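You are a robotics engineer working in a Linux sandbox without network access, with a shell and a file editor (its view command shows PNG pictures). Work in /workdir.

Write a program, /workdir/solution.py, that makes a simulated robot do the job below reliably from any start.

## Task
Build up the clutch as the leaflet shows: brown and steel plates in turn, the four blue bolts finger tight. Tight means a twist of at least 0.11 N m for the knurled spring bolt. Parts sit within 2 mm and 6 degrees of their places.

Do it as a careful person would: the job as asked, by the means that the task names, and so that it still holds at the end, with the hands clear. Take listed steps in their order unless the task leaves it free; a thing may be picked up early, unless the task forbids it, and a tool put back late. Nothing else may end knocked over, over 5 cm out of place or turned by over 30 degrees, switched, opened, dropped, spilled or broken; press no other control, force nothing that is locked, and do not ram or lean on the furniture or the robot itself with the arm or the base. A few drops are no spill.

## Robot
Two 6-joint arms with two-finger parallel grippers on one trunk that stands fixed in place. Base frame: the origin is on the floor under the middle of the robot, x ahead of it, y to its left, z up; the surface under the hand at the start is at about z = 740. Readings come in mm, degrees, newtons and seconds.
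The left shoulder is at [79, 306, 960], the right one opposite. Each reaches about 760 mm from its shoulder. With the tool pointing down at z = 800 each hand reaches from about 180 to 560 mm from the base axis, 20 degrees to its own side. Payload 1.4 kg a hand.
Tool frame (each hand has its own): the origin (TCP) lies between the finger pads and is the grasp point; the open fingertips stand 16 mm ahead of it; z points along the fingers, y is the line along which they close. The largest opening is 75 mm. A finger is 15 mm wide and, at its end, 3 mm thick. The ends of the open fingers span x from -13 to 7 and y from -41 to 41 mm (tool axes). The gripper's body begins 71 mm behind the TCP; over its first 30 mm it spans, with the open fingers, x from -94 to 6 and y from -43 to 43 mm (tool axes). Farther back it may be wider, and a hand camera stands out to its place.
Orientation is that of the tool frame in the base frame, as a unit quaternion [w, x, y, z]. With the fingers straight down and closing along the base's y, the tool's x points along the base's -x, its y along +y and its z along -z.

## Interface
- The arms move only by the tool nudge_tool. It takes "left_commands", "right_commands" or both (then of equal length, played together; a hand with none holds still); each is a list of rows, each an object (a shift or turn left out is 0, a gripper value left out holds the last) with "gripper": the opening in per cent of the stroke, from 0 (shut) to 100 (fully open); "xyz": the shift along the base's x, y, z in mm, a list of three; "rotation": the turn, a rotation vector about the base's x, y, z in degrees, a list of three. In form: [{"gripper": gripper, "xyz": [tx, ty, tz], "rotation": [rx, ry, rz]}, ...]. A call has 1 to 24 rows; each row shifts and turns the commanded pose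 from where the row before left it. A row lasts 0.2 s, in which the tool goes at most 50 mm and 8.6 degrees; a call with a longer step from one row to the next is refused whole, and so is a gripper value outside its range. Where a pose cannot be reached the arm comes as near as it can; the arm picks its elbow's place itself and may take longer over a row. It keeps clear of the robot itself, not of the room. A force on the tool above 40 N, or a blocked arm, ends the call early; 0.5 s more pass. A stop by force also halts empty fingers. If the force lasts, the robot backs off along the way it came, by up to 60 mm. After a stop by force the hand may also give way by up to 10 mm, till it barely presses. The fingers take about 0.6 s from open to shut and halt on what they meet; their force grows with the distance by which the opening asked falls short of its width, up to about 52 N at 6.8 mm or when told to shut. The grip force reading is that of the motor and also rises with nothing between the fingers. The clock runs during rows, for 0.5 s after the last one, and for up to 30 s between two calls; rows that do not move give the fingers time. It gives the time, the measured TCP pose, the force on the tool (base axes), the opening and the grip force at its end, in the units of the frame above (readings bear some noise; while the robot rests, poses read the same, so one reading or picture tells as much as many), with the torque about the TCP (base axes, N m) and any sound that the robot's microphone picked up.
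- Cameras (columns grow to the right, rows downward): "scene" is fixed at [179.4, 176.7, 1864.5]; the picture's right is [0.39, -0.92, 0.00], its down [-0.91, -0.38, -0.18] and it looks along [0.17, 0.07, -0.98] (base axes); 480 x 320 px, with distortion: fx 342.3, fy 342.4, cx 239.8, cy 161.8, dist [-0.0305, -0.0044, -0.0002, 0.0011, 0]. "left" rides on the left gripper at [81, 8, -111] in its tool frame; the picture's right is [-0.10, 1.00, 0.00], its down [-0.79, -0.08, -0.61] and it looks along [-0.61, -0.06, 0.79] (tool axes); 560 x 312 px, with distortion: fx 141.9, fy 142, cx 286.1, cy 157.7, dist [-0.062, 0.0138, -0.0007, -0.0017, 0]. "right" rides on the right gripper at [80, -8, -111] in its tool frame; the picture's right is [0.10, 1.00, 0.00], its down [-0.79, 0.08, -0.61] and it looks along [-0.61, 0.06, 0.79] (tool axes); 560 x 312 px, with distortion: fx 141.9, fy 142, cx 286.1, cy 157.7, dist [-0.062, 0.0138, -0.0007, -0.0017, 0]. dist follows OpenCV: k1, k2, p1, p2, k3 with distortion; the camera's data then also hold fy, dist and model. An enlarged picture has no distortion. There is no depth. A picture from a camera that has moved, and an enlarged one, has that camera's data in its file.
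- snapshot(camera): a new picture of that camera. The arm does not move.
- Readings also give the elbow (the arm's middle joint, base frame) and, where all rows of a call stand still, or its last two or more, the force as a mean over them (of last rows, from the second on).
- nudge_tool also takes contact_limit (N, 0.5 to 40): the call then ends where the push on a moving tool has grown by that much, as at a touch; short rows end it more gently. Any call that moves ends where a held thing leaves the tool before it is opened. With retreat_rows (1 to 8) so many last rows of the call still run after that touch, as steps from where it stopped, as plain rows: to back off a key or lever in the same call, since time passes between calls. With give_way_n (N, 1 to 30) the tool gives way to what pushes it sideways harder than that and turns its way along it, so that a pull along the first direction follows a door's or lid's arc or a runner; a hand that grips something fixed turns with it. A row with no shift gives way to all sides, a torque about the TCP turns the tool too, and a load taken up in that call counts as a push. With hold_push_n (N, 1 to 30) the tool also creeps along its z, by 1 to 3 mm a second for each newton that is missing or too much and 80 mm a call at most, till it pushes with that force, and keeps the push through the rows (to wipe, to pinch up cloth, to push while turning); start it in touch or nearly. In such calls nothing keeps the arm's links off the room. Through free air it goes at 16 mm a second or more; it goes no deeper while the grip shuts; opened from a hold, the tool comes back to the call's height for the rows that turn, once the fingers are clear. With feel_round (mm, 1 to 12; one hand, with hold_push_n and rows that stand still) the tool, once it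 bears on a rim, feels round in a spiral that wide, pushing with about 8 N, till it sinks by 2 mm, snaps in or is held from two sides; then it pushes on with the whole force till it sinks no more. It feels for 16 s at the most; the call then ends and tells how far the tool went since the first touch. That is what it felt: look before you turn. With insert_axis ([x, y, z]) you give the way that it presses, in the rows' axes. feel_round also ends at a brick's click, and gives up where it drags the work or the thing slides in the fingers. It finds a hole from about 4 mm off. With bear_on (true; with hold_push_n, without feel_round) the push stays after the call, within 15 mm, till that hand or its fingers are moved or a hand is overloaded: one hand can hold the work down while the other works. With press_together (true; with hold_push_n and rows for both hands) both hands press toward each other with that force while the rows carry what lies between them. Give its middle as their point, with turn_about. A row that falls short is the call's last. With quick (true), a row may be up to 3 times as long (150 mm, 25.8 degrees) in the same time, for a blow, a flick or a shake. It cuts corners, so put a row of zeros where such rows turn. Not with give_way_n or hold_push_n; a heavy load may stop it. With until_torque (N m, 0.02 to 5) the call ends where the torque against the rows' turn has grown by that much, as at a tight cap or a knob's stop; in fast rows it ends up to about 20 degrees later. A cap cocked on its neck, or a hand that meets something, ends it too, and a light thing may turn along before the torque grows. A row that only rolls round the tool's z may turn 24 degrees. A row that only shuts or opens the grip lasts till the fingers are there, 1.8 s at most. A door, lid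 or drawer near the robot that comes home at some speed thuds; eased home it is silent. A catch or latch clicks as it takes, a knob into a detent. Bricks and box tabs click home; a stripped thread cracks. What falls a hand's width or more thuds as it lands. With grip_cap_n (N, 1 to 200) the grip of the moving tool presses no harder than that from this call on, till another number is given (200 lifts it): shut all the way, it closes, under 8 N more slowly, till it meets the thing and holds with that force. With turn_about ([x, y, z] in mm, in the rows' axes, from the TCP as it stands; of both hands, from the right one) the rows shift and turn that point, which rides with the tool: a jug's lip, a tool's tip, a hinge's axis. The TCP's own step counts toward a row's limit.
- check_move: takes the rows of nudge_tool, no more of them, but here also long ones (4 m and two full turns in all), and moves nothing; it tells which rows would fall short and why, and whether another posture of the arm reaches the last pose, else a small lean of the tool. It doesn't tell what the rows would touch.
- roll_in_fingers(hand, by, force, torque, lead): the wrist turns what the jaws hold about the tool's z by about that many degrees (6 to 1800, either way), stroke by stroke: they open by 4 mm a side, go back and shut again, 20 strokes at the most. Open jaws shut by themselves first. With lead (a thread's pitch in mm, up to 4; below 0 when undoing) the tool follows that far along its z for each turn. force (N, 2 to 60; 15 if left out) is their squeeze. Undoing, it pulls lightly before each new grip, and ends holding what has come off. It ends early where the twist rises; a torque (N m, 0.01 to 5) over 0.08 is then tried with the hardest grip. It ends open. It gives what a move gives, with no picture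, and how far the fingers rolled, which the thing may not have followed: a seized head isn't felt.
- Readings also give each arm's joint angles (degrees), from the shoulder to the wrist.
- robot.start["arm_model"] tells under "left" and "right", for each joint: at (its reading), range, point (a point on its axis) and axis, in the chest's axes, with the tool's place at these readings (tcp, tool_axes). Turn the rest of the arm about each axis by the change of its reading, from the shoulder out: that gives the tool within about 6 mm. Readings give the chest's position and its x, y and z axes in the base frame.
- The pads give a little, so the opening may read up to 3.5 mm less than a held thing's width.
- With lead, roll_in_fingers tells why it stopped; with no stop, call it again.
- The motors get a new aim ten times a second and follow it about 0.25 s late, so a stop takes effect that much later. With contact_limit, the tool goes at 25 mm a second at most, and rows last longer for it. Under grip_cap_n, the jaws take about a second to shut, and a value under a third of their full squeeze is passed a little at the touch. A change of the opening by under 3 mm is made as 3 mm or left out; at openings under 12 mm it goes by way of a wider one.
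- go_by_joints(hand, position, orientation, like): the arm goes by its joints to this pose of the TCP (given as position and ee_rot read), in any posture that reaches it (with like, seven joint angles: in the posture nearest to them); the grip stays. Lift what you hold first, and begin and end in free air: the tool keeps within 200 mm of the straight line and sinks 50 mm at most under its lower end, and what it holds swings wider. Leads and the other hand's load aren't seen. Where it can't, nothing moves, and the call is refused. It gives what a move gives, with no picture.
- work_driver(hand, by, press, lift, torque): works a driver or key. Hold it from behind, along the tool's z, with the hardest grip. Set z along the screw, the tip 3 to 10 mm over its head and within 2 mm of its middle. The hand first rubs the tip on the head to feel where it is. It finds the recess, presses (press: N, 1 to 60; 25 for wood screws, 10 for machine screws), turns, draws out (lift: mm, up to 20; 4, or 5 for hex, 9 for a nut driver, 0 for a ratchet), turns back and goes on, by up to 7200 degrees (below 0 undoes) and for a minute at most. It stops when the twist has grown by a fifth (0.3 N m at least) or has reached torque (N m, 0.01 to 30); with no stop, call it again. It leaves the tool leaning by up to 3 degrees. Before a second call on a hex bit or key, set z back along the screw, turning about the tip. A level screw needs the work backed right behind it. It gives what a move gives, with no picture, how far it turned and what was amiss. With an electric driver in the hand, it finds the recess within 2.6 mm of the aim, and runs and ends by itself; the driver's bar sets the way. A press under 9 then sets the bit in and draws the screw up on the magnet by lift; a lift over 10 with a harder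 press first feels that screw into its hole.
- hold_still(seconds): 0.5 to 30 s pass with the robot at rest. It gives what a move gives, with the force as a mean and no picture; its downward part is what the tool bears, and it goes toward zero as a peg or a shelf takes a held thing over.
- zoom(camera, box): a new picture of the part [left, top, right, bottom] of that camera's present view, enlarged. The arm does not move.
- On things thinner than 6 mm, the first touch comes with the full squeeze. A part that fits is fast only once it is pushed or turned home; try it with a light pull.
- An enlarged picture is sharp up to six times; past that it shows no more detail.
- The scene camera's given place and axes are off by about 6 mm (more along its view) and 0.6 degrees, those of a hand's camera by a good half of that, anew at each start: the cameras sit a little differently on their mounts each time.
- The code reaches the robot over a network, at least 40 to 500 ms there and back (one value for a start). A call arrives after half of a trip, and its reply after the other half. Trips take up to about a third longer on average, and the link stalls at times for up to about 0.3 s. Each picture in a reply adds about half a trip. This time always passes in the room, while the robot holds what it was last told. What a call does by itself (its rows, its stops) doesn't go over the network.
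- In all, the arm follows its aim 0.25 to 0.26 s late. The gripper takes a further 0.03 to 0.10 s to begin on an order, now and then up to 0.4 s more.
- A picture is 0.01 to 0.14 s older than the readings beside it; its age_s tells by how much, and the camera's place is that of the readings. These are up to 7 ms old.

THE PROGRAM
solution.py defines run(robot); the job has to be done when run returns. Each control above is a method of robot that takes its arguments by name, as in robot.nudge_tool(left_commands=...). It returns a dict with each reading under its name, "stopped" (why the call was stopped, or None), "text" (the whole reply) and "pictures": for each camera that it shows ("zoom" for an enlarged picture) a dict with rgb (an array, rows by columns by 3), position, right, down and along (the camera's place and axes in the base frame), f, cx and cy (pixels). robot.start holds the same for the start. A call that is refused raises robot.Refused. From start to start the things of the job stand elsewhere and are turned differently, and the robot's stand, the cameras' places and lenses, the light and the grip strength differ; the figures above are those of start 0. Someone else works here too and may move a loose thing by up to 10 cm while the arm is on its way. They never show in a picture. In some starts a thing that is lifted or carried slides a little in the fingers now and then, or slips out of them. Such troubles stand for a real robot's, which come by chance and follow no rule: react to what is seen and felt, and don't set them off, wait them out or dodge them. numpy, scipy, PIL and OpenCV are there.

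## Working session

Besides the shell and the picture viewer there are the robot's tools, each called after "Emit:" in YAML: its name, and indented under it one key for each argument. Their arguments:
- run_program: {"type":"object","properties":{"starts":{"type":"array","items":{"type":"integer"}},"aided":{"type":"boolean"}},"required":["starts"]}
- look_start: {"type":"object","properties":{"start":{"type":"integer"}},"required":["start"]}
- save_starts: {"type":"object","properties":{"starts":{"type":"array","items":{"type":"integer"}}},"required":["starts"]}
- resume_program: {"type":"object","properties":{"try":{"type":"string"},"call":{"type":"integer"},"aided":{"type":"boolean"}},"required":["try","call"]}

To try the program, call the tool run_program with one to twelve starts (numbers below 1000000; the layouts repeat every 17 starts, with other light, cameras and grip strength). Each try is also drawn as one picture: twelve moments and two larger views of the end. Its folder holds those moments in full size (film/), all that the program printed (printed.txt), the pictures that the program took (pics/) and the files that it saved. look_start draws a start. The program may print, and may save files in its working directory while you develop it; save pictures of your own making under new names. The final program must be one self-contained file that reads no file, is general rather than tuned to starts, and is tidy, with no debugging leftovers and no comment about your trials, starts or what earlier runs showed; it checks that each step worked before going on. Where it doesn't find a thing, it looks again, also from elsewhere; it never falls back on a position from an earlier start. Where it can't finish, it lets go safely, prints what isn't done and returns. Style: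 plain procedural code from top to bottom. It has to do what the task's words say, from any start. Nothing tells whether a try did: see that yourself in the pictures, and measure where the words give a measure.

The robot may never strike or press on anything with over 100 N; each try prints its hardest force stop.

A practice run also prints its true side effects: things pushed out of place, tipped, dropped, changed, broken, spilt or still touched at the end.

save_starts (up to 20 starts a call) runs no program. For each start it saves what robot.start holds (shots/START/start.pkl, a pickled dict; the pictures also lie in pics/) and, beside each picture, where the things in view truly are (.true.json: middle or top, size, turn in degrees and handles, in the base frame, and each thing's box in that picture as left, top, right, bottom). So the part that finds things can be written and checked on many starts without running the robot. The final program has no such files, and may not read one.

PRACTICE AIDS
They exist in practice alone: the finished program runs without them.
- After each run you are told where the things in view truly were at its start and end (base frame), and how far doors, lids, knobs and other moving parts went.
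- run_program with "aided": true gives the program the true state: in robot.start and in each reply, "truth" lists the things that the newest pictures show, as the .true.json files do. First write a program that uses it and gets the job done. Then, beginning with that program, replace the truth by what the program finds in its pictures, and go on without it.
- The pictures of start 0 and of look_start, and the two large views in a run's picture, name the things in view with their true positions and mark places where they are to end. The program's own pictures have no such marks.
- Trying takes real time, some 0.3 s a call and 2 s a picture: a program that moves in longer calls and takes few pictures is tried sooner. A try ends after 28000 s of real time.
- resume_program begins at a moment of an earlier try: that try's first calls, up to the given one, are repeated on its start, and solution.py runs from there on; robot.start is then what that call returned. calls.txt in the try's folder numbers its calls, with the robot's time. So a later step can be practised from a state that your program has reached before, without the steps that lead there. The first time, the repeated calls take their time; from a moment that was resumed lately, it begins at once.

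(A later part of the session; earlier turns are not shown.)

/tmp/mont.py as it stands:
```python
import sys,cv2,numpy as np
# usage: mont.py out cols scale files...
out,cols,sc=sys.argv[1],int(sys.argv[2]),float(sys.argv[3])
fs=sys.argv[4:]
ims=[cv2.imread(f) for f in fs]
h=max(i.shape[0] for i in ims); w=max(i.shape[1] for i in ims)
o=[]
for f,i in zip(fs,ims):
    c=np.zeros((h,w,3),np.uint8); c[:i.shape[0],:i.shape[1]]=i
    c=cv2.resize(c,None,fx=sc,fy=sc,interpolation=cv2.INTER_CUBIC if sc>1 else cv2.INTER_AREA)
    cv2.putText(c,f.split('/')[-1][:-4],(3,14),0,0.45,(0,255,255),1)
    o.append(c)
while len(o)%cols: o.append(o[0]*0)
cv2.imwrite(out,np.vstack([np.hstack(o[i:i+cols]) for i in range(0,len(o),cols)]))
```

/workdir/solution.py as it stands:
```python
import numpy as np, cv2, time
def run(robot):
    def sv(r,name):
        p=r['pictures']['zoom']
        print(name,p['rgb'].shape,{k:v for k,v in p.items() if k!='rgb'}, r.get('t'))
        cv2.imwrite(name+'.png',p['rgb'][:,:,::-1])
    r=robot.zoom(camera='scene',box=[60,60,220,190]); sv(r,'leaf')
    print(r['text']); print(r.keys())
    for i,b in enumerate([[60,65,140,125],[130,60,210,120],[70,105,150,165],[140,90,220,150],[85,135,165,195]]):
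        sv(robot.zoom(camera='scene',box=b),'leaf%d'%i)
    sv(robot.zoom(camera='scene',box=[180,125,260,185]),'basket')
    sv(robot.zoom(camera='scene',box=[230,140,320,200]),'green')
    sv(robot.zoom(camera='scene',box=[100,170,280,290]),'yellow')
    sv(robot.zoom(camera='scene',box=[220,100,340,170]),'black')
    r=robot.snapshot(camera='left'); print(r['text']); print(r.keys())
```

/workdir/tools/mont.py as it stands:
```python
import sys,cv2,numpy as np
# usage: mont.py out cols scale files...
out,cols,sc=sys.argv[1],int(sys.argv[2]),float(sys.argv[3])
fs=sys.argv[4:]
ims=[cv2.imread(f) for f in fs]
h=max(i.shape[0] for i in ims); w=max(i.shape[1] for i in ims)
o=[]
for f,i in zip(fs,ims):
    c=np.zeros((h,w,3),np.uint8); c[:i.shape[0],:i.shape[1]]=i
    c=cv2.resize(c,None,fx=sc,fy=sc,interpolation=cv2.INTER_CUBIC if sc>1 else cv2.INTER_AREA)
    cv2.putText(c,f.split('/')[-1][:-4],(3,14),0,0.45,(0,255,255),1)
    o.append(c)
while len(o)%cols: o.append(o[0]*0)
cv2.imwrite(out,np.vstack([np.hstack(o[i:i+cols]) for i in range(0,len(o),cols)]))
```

View /tmp/a.png

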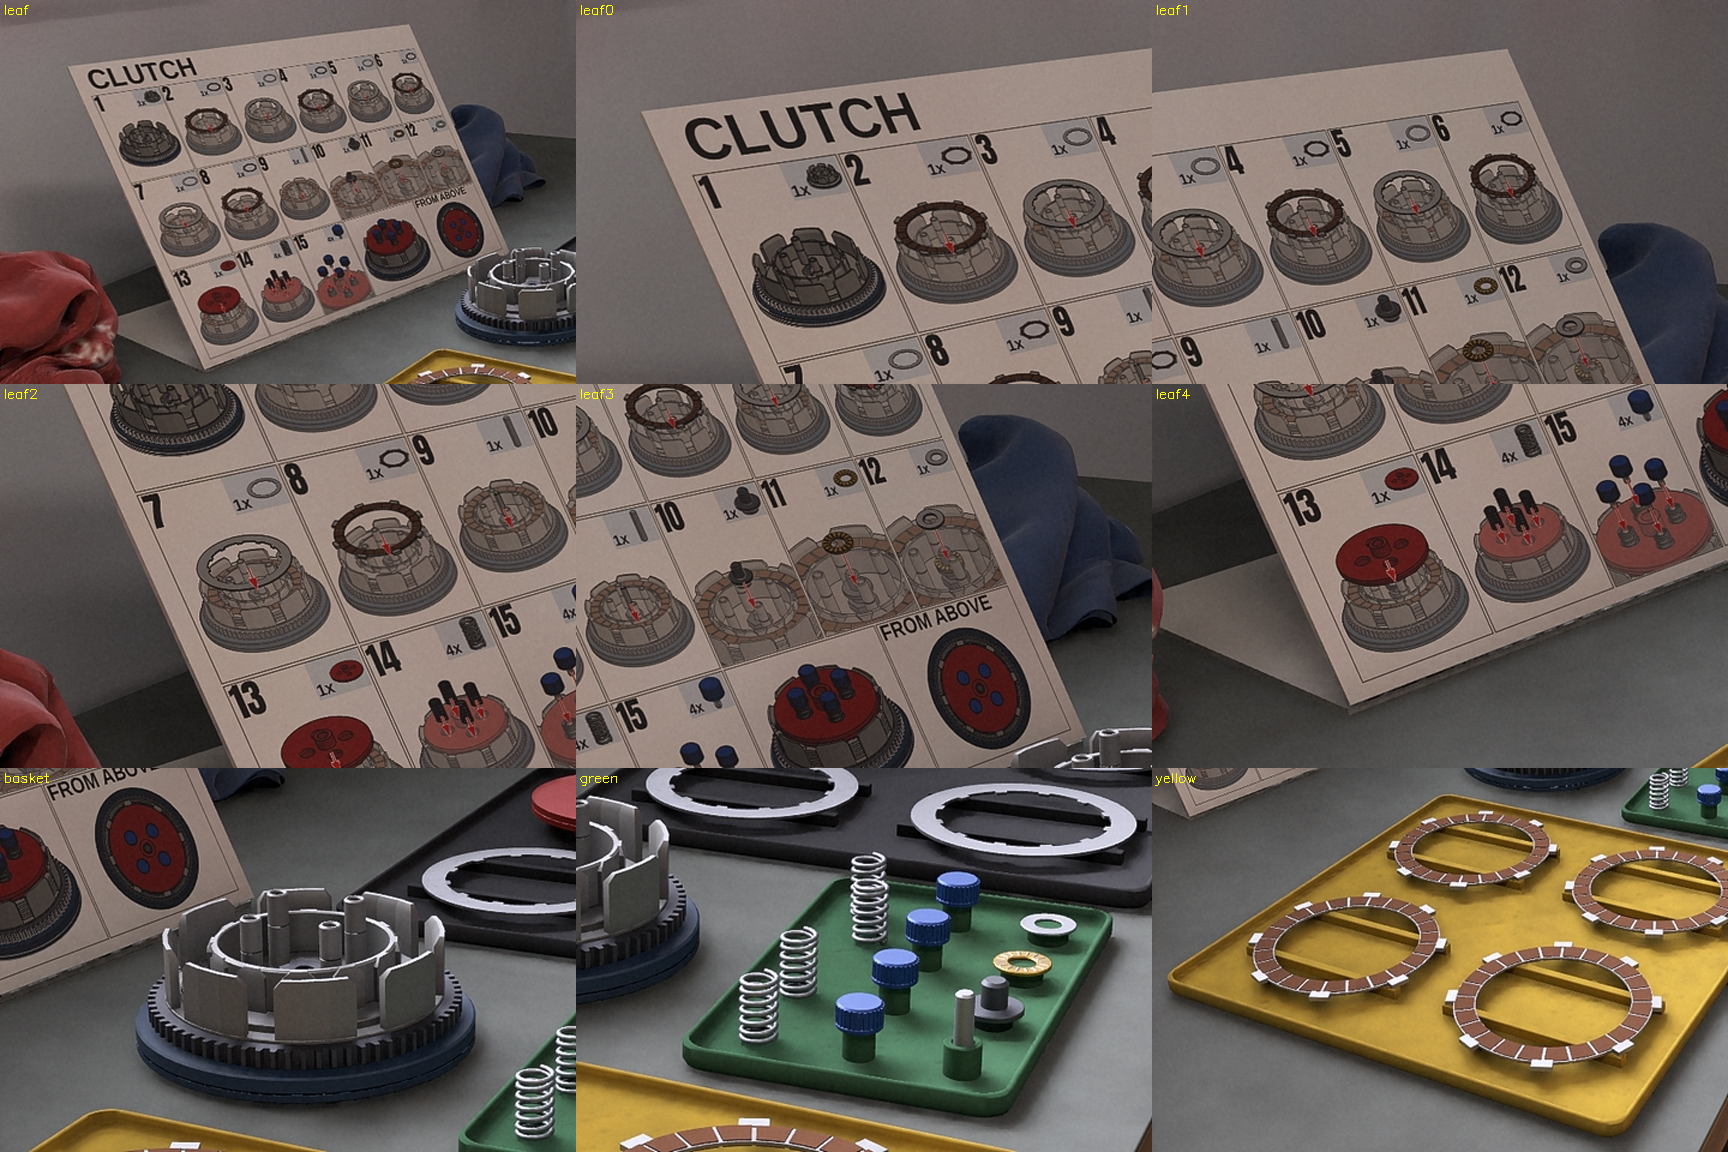

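```bash
cd /workdir; cat > explore_lib.py <<'E'
import numpy as np, cv2, time, pickle
from scipy.spatial.transform import Rotation as Ro
def q2R(q): return Ro.from_quat([q[1],q[2],q[3],q[0]]).as_matrix()
def down(yaw,pitch=0,roll=0):
    return Ro.from_euler('z',yaw,degrees=True).as_matrix()@Ro.from_euler('y',pitch,degrees=True).as_matrix()@Ro.from_euler('x',roll,degrees=True).as_matrix()@np.diag([-1.,1,-1])
class X:
    def __init__(s,robot):
        s.r=robot; s.last=robot.start; s.log=[]
        s.cmd={h:(np.array(robot.start[h+'_position']),q2R(robot.start[h+'_ee_rot'])) for h in('left','right')}
    def pose(s,h): return np.array(s.last[h+'_position']),q2R(s.last[h+'_ee_rot'])
    def go(s,h,p,R=None,g=None,step=40,rel=False,**kw):
        p0,R0=s.pose(h)
        if R is None: R=R0
        d=np.array(p,float)-p0; rv=Ro.from_matrix(R@R0.T).as_rotvec(degrees=True)
        n=int(max(1,np.ceil(np.linalg.norm(d)/step),np.ceil(np.linalg.norm(rv)/8)))
        rows=[dict(xyz=list(d/n),rotation=list(rv/n)) for i in range(n)]
        if g is not None: rows[0]['gripper']=g
        t=time.time()
        s.last=s.r.nudge_tool(**{h+'_commands':rows},**kw)
        p1,R1=s.pose(h)
        print('go',h,np.round(p,1),'err',np.round(p1-p,1),np.round(Ro.from_matrix(R1@R.T).as_rotvec(degrees=True),1),s.last['stopped'],list(s.last['pictures']),'F',s.last[h+'_wrist_force'],'t',s.last['t'],'real %.1f'%(time.time()-t))
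        return s.last
    def zoomat(s,h,name,P,half):
        c=s.last['pictures'][h]
        v=np.array(P,float)-c['position']; z=v@c['along']
        x=np.array([[v@c['right']/z,v@c['down']/z,1.]])
        K=np.array([[c['f'],0,c['cx']],[0,c['fy'],c['cy']],[0,0,1]])
        u=cv2.projectPoints(x,np.zeros(3),np.zeros(3),K,np.array(c['dist']))[0].ravel()
        w=max(47,half/z*c['f']); hh=max(26,half/z*c['f']*0.8)
        box=[int(max(0,u[0]-w)),int(max(0,u[1]-hh)),int(min(560,u[0]+w)),int(min(312,u[1]+hh))]
        return s.zoom(h,name,box)
    def zoom(s,h,name,box):
        t=time.time()
        r=s.r.zoom(camera=h,box=box); p=r['pictures']['zoom']
        cv2.imwrite(name+'.png',p['rgb'][:,:,::-1])
        s.log.append((name,h,box,p,{k:v for k,v in s.last.items() if k!='pictures'}))
        print('  zoom',name,box,p['rgb'].shape,p['f'],p['cx'],p['cy'],'real %.1f'%(time.time()-t))
        return p
    def save(s): pickle.dump(s.log,open('log.pkl','wb'))
E
cat explore_lib.py > solution.py; cat >> solution.py <<'E'
def run(robot):
    x=X(robot)
    T=robot.start['truth']; print(T)
    B=np.array([536,234,790.])
    r=x.go('left',[500,234,900],down(-20)); print(r['text']); print(r.keys())
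    x.zoomat('left','b1',B,95)
    x.go('left',[580,234,880],down(0))
    x.zoomat('left','b2',B,95)
    x.zoomat('left','b2c',B,40)
    x.go('left',[536,234,850],down(0))
    x.zoomat('left','b3',B,95)
    x.zoomat('left','b3c',B,40)
    x.zoom('left','f_open',[200,110,370,205])
    x.go('left',[536,234,850],down(0),g=0)
    x.go('left',[536,234,850],down(0),g=0)
    x.zoom('left','f_shut',[240,130,334,182])
    x.go('left',[400,230,850],down(0),g=100)
    x.zoomat('left','g1',[350,230,760],110)
    x.go('left',[310,260,820],down(0),g=100)
    x.zoomat('left','g2',[305,260,760],60)
    x.go('left',[400,460,850],down(0),g=100)
    x.zoomat('left','y1',[350,460,752],80)
    x.go('right',[400,0,850],down(0),g=100)
    x.zoomat('right','s1',[350,0,752],80)
    x.go('right',[520,-140,850],down(0),g=100)
    x.zoomat('right','p1',[510,-140,760],80)
    x.save()
E
python3 -c "
import json
for t in json.load(open('shots/6/pics/000_scene.true.json'))['things']: print(t['name'],t['centre'],t['yaw'])"
```

```text
clutch basket on its stand [536.0, 234.0, 773.0] -83.0
brown friction plate [520.0, 589.0, 752.0] -69.0
steel drive plate [527.0, -3.0, 752.0] -90.0
brown friction plate [515.0, 435.0, 752.0] -69.0
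steel drive plate [373.0, -3.0, 752.0] -90.0
brown friction plate [366.0, 594.0, 752.0] -69.0
steel drive plate [373.0, -157.0, 752.0] -90.0
brown friction plate [361.0, 440.0, 752.0] -69.0
clutch push rod [314.0, 298.0, 762.0] -90.0
clutch pusher [314.0, 246.0, 754.0] -90.0
needle thrust bearing [314.0, 194.0, 752.0] -90.0
thrust washer [314.0, 142.0, 752.0] -90.0
red pressure plate [527.0, -157.0, 761.0] -90.0
clutch spring [402.0, 298.0, 759.0] -90.0
clutch spring [402.0, 246.0, 759.0] -90.0
clutch spring [416.0, 213.0, 759.0] -100.0
```

```bash
cd /workdir; sed -i 's/\[400,460,850\]/[410,440,850]/; s/\[350,460,752\]/[361,440,752]/; s/\[350,0,752\]/[373,-3,752]/; s/\[400,0,850\]/[420,0,850]/; s/\[510,-140,760\]/[527,-157,760]/; s/\[520,-140,850\]/[540,-157,850]/' solution.py; echo ok
```

```text
ok
```

Emit:
run_program:
  starts: [6]
  aided: true

```text
start 6: the program crashed; ended at 3 s after 1 calls; force stops 0; side effects: none; picture: runs/004_start6/film.png
truly, at the start (base frame, mm): clutch basket on its stand middle [536.0, 234.0, 773.0], turned -83.0 degrees; brown friction plate middle [520.0, 589.0, 752.0], turned -69.0 degrees; steel drive plate middle [527.0, -3.0, 752.0], turned -90.0 degrees; brown friction plate middle [515.0, 435.0, 752.0], turned -69.0 degrees; steel drive plate middle [373.0, -3.0, 752.0], turned -90.0 degrees; brown friction plate middle [366.0, 594.0, 752.0], turned -69.0 degrees; steel drive plate middle [373.0, -157.0, 752.0], turned -90.0 degrees; brown friction plate middle [361.0, 440.0, 752.0], turned -69.0 degrees; clutch push rod middle [314.0, 298.0, 762.0], turned -90.0 degrees; clutch pusher middle [314.0, 246.0, 754.0], turned -90.0 degrees; needle thrust bearing middle [314.0, 194.0, 752.0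], turned -90.0 degrees; thrust washer middle [314.0, 142.0, 752.0], turned -90.0 degrees; red pressure plate middle [527.0, -157.0, 761.0], turned -90.0 degrees; clutch spring middle [402.0, 298.0, 759.0], turned -90.0 degrees; clutch spring middle [402.0, 246.0, 759.0], turned -90.0 degrees; clutch spring middle [416.0, 213.0, 759.0], turned -100.0 degrees
truly, at the end (base frame, mm): clutch basket on its stand middle [536.0, 234.0, 773.0], turned -83.0 degrees; brown friction plate middle [520.0, 589.0, 752.0], turned -69.0 degrees; steel drive plate middle [527.0, -3.0, 752.0], turned -90.0 degrees; brown friction plate middle [515.0, 435.0, 752.0], turned -69.0 degrees; steel drive plate middle [373.0, -3.0, 752.0], turned -90.0 degrees; brown friction plate middle [366.0, 594.0, 752.0], turned -69.0 degrees; steel drive plate middle [373.0, -157.0, 752.0], turned -90.0 degrees; brown friction plate middle [361.0, 440.0, 752.0], turned -69.0 degrees; clutch push rod middle [314.0, 298.0, 762.0], turned -90.0 degrees; clutch pusher middle [314.0, 246.0, 754.0], turned -90.0 degrees; needle thrust bearing middle [314.0, 194.0, 752.0], turned -90.0 degrees; thrust washer middle [314.0, 142.0, 752.0], turned -90.0 degrees; red pressure plate middle [527.0, -157.0, 761.0], turned -90.0 degrees; clutch spring middle [402.0, 298.0, 759.0], turned -90.0 degrees; clutch spring middle [402.0, 246.0, 759.0], turned -90.0 degrees; clutch spring middle [416.0, 213.0, 759.0], turned -100.0 degrees
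: 0, 'foot_top_z': [751.0, 753.0]}, {'name': 'thrust washer', 'centre': [314.0, 142.0, 752.0], 'size': [26.0, 26.0, 2.0], 'yaw': -90.0, 'tilt': 0, 'foot_top_z': [751.0, 752.0]}, {'name': 'red pressure plate', 'centre': [527.0, -157.0, 761.0], 'size': [116.0, 116.0, 34.0], 'yaw': -90.0, 'tilt': 0, 'foot_top_z': [744.0, 778.0]}, {'name': 'clutch spring', 'centre': [402.0, 298.0, 759.0], 'size': [17.0, 17.0, 30.0], 'yaw': -90.0, 'tilt': 0, 'foot_top_z': [744.0, 774.0]}, {'name': 'clutch spring', 'centre': [402.0, 246.0, 759.0], 'size': [17.0, 17.0, 30.0], 'yaw': -90.0, 'tilt': 0, 'foot_top_z': [744.0, 774.0]}, {'name': 'clutch spring', 'centre': [416.0, 213.0, 759.0], 'size': [17.0, 17.0, 30.0], 'yaw': -100.0, 'tilt': 0, 'foot_top_z': [744.0, 774.0]}]
go left [500 234 900] err [ 7.8 -2.2 -0.5] [-0.6 -2.1 -0.6] None [] F [-4.8, 0.3, -1.0] t 2.9 real 2.5
t: 2.9
left_position: [507.8, 231.8, 899.5]
left_ee_rot: [0.019, 0.179, 0.984, -0.002]
left_wrist_force: [-4.8, 0.3, -1.0]
left_moment: [0.01, 0.0, -0.08]
left_opening: 75.0
left_finger_force: 0.1
left_joint angles: [9.6, 55.1, 0.0, 41.9, 80.9, 89.7, -11.0]
left_elbow: [293.0, 259.9, 1110.9]
right_position: [272.8, -4.1, 969.8]
right_ee_rot: [0.0, -0.005, 1.0, 0.005]
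right_wrist_force: [-0.3, 0.7, -0.6]
right_moment: [0.02, -0.02, -0.01]
right_opening: 75.0
right_finger_force: 0.0
right_joint angles: [48.9, 26.7, 0.0, 73.8, 79.1, 89.6, 48.3]
right_elbow: [151.1, -195.2, 1196.2]
left joints allow a turn about the tool's z of: [110.0, -130.0]
chest position: [0.0, 0.0, 959.8]
chest axes: [[1.0, 0.0, 0.0], [0.0, 1.0, 0.0], [0.0, 0.0, 1.0]]
dict_keys(['stopped', 'text', 't', 'left_position', 'left_ee_rot', 'left_wrist_force', 'left_moment', 'left_opening', 'left_finger_force', 'left_joint angles', 'left_elbow', 'right_position', 'right_ee_rot', 'right_wrist_force', 'right_moment', 'right_opening', 'right_finger_force', 'right_joint angles', 'right_elbow', "left joints allow a turn about the tool's z of", 'chest position', 'chest axes', 'truth', 'pictures'])
Traceback (most recent call last):
  File "solution.py", line 45, in run
    x.zoomat('left','b1',B,95)
    ~~~~~~~~^^^^^^^^^^^^^^^^^^
  File "solution.py", line 24, in zoomat
    c=s.last['pictures'][h]
      ~~~~~~~~~~~~~~~~~~^^^
KeyError: 'left'
```

```bash
cd /workdir; python3 - <<'E'
s=open('explore_lib.py').read()
s=s.replace("        c=s.last['pictures'][h]\n","""        c=dict(s.r.start['pictures'][h]); p0=np.array(s.r.start[h+'_position']); R0=q2R(s.r.start[h+'_ee_rot']); p1,R1=s.pose(h); D=R1@R0.T
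        c['position']=p1+D@(c['position']-p0)
        for k in('right','down','along'): c[k]=D@c[k]
""")
open('explore_lib.py','w').write(s)
t=open('solution.py').read()
t=t[t.index('def run(robot)'):].replace("; print(T)","").replace("; print(r['text']); print(r.keys())","")
open('solution.py','w').write(s+t)
E
```

```text
(no output)
```

Emit:
run_program:
  starts: [6]

```text
start 6: the program crashed; ended at 0 s after 0 calls; force stops 0; side effects: none; picture: runs/005_start6/film.png
truly, at the start (base frame, mm): clutch basket on its stand middle [536.0, 234.0, 773.0], turned -83.0 degrees; brown friction plate middle [520.0, 589.0, 752.0], turned -69.0 degrees; steel drive plate middle [527.0, -3.0, 752.0], turned -90.0 degrees; brown friction plate middle [515.0, 435.0, 752.0], turned -69.0 degrees; steel drive plate middle [373.0, -3.0, 752.0], turned -90.0 degrees; brown friction plate middle [366.0, 594.0, 752.0], turned -69.0 degrees; steel drive plate middle [373.0, -157.0, 752.0], turned -90.0 degrees; brown friction plate middle [361.0, 440.0, 752.0], turned -69.0 degrees; clutch push rod middle [314.0, 298.0, 762.0], turned -90.0 degrees; clutch pusher middle [314.0, 246.0, 754.0], turned -90.0 degrees; needle thrust bearing middle [314.0, 194.0, 752.0], turned -90.0 degrees; thrust washer middle [314.0, 142.0, 752.0], turned -90.0 degrees; red pressure plate middle [527.0, -157.0, 761.0], turned -90.0 degrees; clutch spring middle [402.0, 298.0, 759.0], turned -90.0 degrees; clutch spring middle [402.0, 246.0, 759.0], turned -90.0 degrees; clutch spring middle [416.0, 213.0, 759.0], turned -100.0 degrees
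truly, at the end (base frame, mm): clutch basket on its stand middle [536.0, 234.0, 773.0], turned -83.0 degrees; brown friction plate middle [520.0, 589.0, 752.0], turned -69.0 degrees; steel drive plate middle [527.0, -3.0, 752.0], turned -90.0 degrees; brown friction plate middle [515.0, 435.0, 752.0], turned -69.0 degrees; steel drive plate middle [373.0, -3.0, 752.0], turned -90.0 degrees; brown friction plate middle [366.0, 594.0, 752.0], turned -69.0 degrees; steel drive plate middle [373.0, -157.0, 752.0], turned -90.0 degrees; brown friction plate middle [361.0, 440.0, 752.0], turned -69.0 degrees; clutch push rod middle [314.0, 298.0, 762.0], turned -90.0 degrees; clutch pusher middle [314.0, 246.0, 754.0], turned -90.0 degrees; needle thrust bearing middle [314.0, 194.0, 752.0], turned -90.0 degrees; thrust washer middle [314.0, 142.0, 752.0], turned -90.0 degrees; red pressure plate middle [527.0, -157.0, 761.0], turned -90.0 degrees; clutch spring middle [402.0, 298.0, 759.0], turned -90.0 degrees; clutch spring middle [402.0, 246.0, 759.0], turned -90.0 degrees; clutch spring middle [416.0, 213.0, 759.0], turned -100.0 degrees
Traceback (most recent call last):
  File "solution.py", line 44, in run
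    T=robot.start['truth']
      ~~~~~~~~~~~^^^^^^^^^
KeyError: 'truth'
```

Emit:
run_program:
  starts: [6]
  aided: true

```text
start 6: the program ran to its end; ended at 22 s after 22 calls; force stops 0; side effects: none; picture: runs/006_start6/film.png
truly, at the start (base frame, mm): clutch basket on its stand middle [536.0, 234.0, 773.0], turned -83.0 degrees; brown friction plate middle [520.0, 589.0, 752.0], turned -69.0 degrees; steel drive plate middle [527.0, -3.0, 752.0], turned -90.0 degrees; brown friction plate middle [515.0, 435.0, 752.0], turned -69.0 degrees; steel drive plate middle [373.0, -3.0, 752.0], turned -90.0 degrees; brown friction plate middle [366.0, 594.0, 752.0], turned -69.0 degrees; steel drive plate middle [373.0, -157.0, 752.0], turned -90.0 degrees; brown friction plate middle [361.0, 440.0, 752.0], turned -69.0 degrees; clutch push rod middle [314.0, 298.0, 762.0], turned -90.0 degrees; clutch pusher middle [314.0, 246.0, 754.0], turned -90.0 degrees; needle thrust bearing middle [314.0, 194.0, 752.0], turned -90.0 degrees; thrust washer middle [314.0, 142.0, 752.0], turned -90.0 degrees; red pressure plate middle [527.0, -157.0, 761.0], turned -90.0 degrees; clutch spring middle [402.0, 298.0, 759.0], turned -90.0 degrees; clutch spring middle [402.0, 246.0, 759.0], turned -90.0 degrees; clutch spring middle [416.0, 213.0, 759.0], turned -100.0 degrees
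truly, at the end (base frame, mm): clutch basket on its stand middle [536.0, 234.0, 773.0], turned -83.0 degrees; brown friction plate middle [520.0, 589.0, 752.0], turned -69.0 degrees; steel drive plate middle [527.0, -3.0, 752.0], turned -90.0 degrees; brown friction plate middle [515.0, 435.0, 752.0], turned -69.0 degrees; steel drive plate middle [373.0, -3.0, 752.0], turned -90.0 degrees; brown friction plate middle [366.0, 594.0, 752.0], turned -69.0 degrees; steel drive plate middle [373.0, -157.0, 752.0], turned -90.0 degrees; brown friction plate middle [361.0, 440.0, 752.0], turned -69.0 degrees; clutch pusher middle [314.0, 246.0, 754.0], turned -90.0 degrees; needle thrust bearing middle [314.0, 194.0, 752.0], turned -90.0 degrees; thrust washer middle [314.0, 142.0, 752.0], turned -90.0 degrees; red pressure plate middle [527.0, -157.0, 761.0], turned -90.0 degrees; clutch spring middle [402.0, 298.0, 759.0], turned -90.0 degrees; clutch spring middle [402.0, 246.0, 759.0], turned -90.0 degrees; clutch spring middle [416.0, 213.0, 759.0], turned -100.0 degrees; clutch spring middle [406.0, 157.0, 759.0], turned 135.0 degrees
go left [500 234 900] err [ 8.  -2.  -0.5] [-0.6 -2.2 -0.6] None [] F [-4.2, 0.3, -1.0] t 2.9 real 1.9
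  zoom b1 [236, 78, 350, 169] (312, 560, 3) 472.7 255.2 273.6 real 1.2
go left [580 234 880] err [-65.   -2.1  17.6] [ -0.3  -1.3 -17.2] None [] F [0.6, 0.0, 2.1] t 4.3 real 0.9
  zoom b2 [233, 76, 350, 169] (312, 560, 3) 462.4 260.6 274.4 real 0.9
  zoom b2c [244, 96, 338, 148] (312, 560, 3) 829.6 249.5 368.1 real 1.1
go left [536 234 850] err [-14.4   1.7  13.8] [-0.2  0.9 -5.7] None [] F [-5.4, 1.9, 0.7] t 6.7 real 1.3
  zoom b3 [220, 79, 352, 185] (312, 560, 3) 406.2 279.5 232.1 real 0.9
  zoom b3c [239, 106, 333, 158] (312, 560, 3) 833.7 279.9 308.9 real 1.0
  zoom f_open [200, 110, 370, 205] (312, 560, 3) 452.5 282.4 156.1 real 0.9
go left [536 234 850] err [-6.8 -0.6  6.8] [-0.2 -0.2 -2.5] None [] F [-4.2, 1.6, 0.8] t 9.7 real 1.4
go left [536 234 850] err [-7.6  0.1  4.4] [-0.1  0.1 -2.1] None [] F [-0.1, -0.1, 1.3] t 10.7 real 0.8
  zoom f_shut [240, 130, 334, 182] (312, 560, 3) 837.9 274.0 165.7 real 1.5
go left [400 230 850] err [-1.7  0.5 -2.9] [0.2 0.7 0.1] None [] F [1.6, 0.4, 0.3] t 12.7 real 1.4
  zoom g1 [193, 12, 369, 153] (312, 560, 3) 293.4 289.9 321.3 real 1.1
go left [310 260 820] err [-1.3  1.2  0.1] [0.2 0.9 1.4] None [] F [2.3, -0.2, -0.4] t 14.6 real 1.0
  zoom g2 [237, 87, 331, 161] (312, 560, 3) 586.1 288.3 298.0 real 1.1
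go left [410 440 850] err [7.8 1.2 0.7] [ 0.8 -2.9  0.5] None [] F [-4.1, -0.5, 0.5] t 17.1 real 1.4
  zoom y1 [214, 17, 344, 121] (312, 560, 3) 394.4 299.8 414.0 real 1.4
go right [420   0 850] err [1.5 2.8 2.2] [ 0.6 -0.6 -0.8] None [] F [-4.7, -3.1, 0.5] t 19.4 real 1.5
  zoom s1 [223, 31, 345, 128] (312, 560, 3) 427.1 285.5 401.2 real 1.1
go right [ 540 -157  850] err [-46.   52.4  -5. ] [-0.5  0.9 -0.3] None [] F [2.6, 0.6, -1.9] t 21.4 real 1.5
  zoom p1 [200, 96, 302, 178] (312, 560, 3) 525.2 413.9 234.8 real 1.0
```

```bash
cd /workdir/runs/006_start6; python3 /workdir/tools/mont.py /tmp/a.png 3 1 b1.png b2.png b2c.png b3.png b3c.png f_open.png f_shut.png g1.png g2.png y1.png s1.png p1.png
```

```text
(no output)
```

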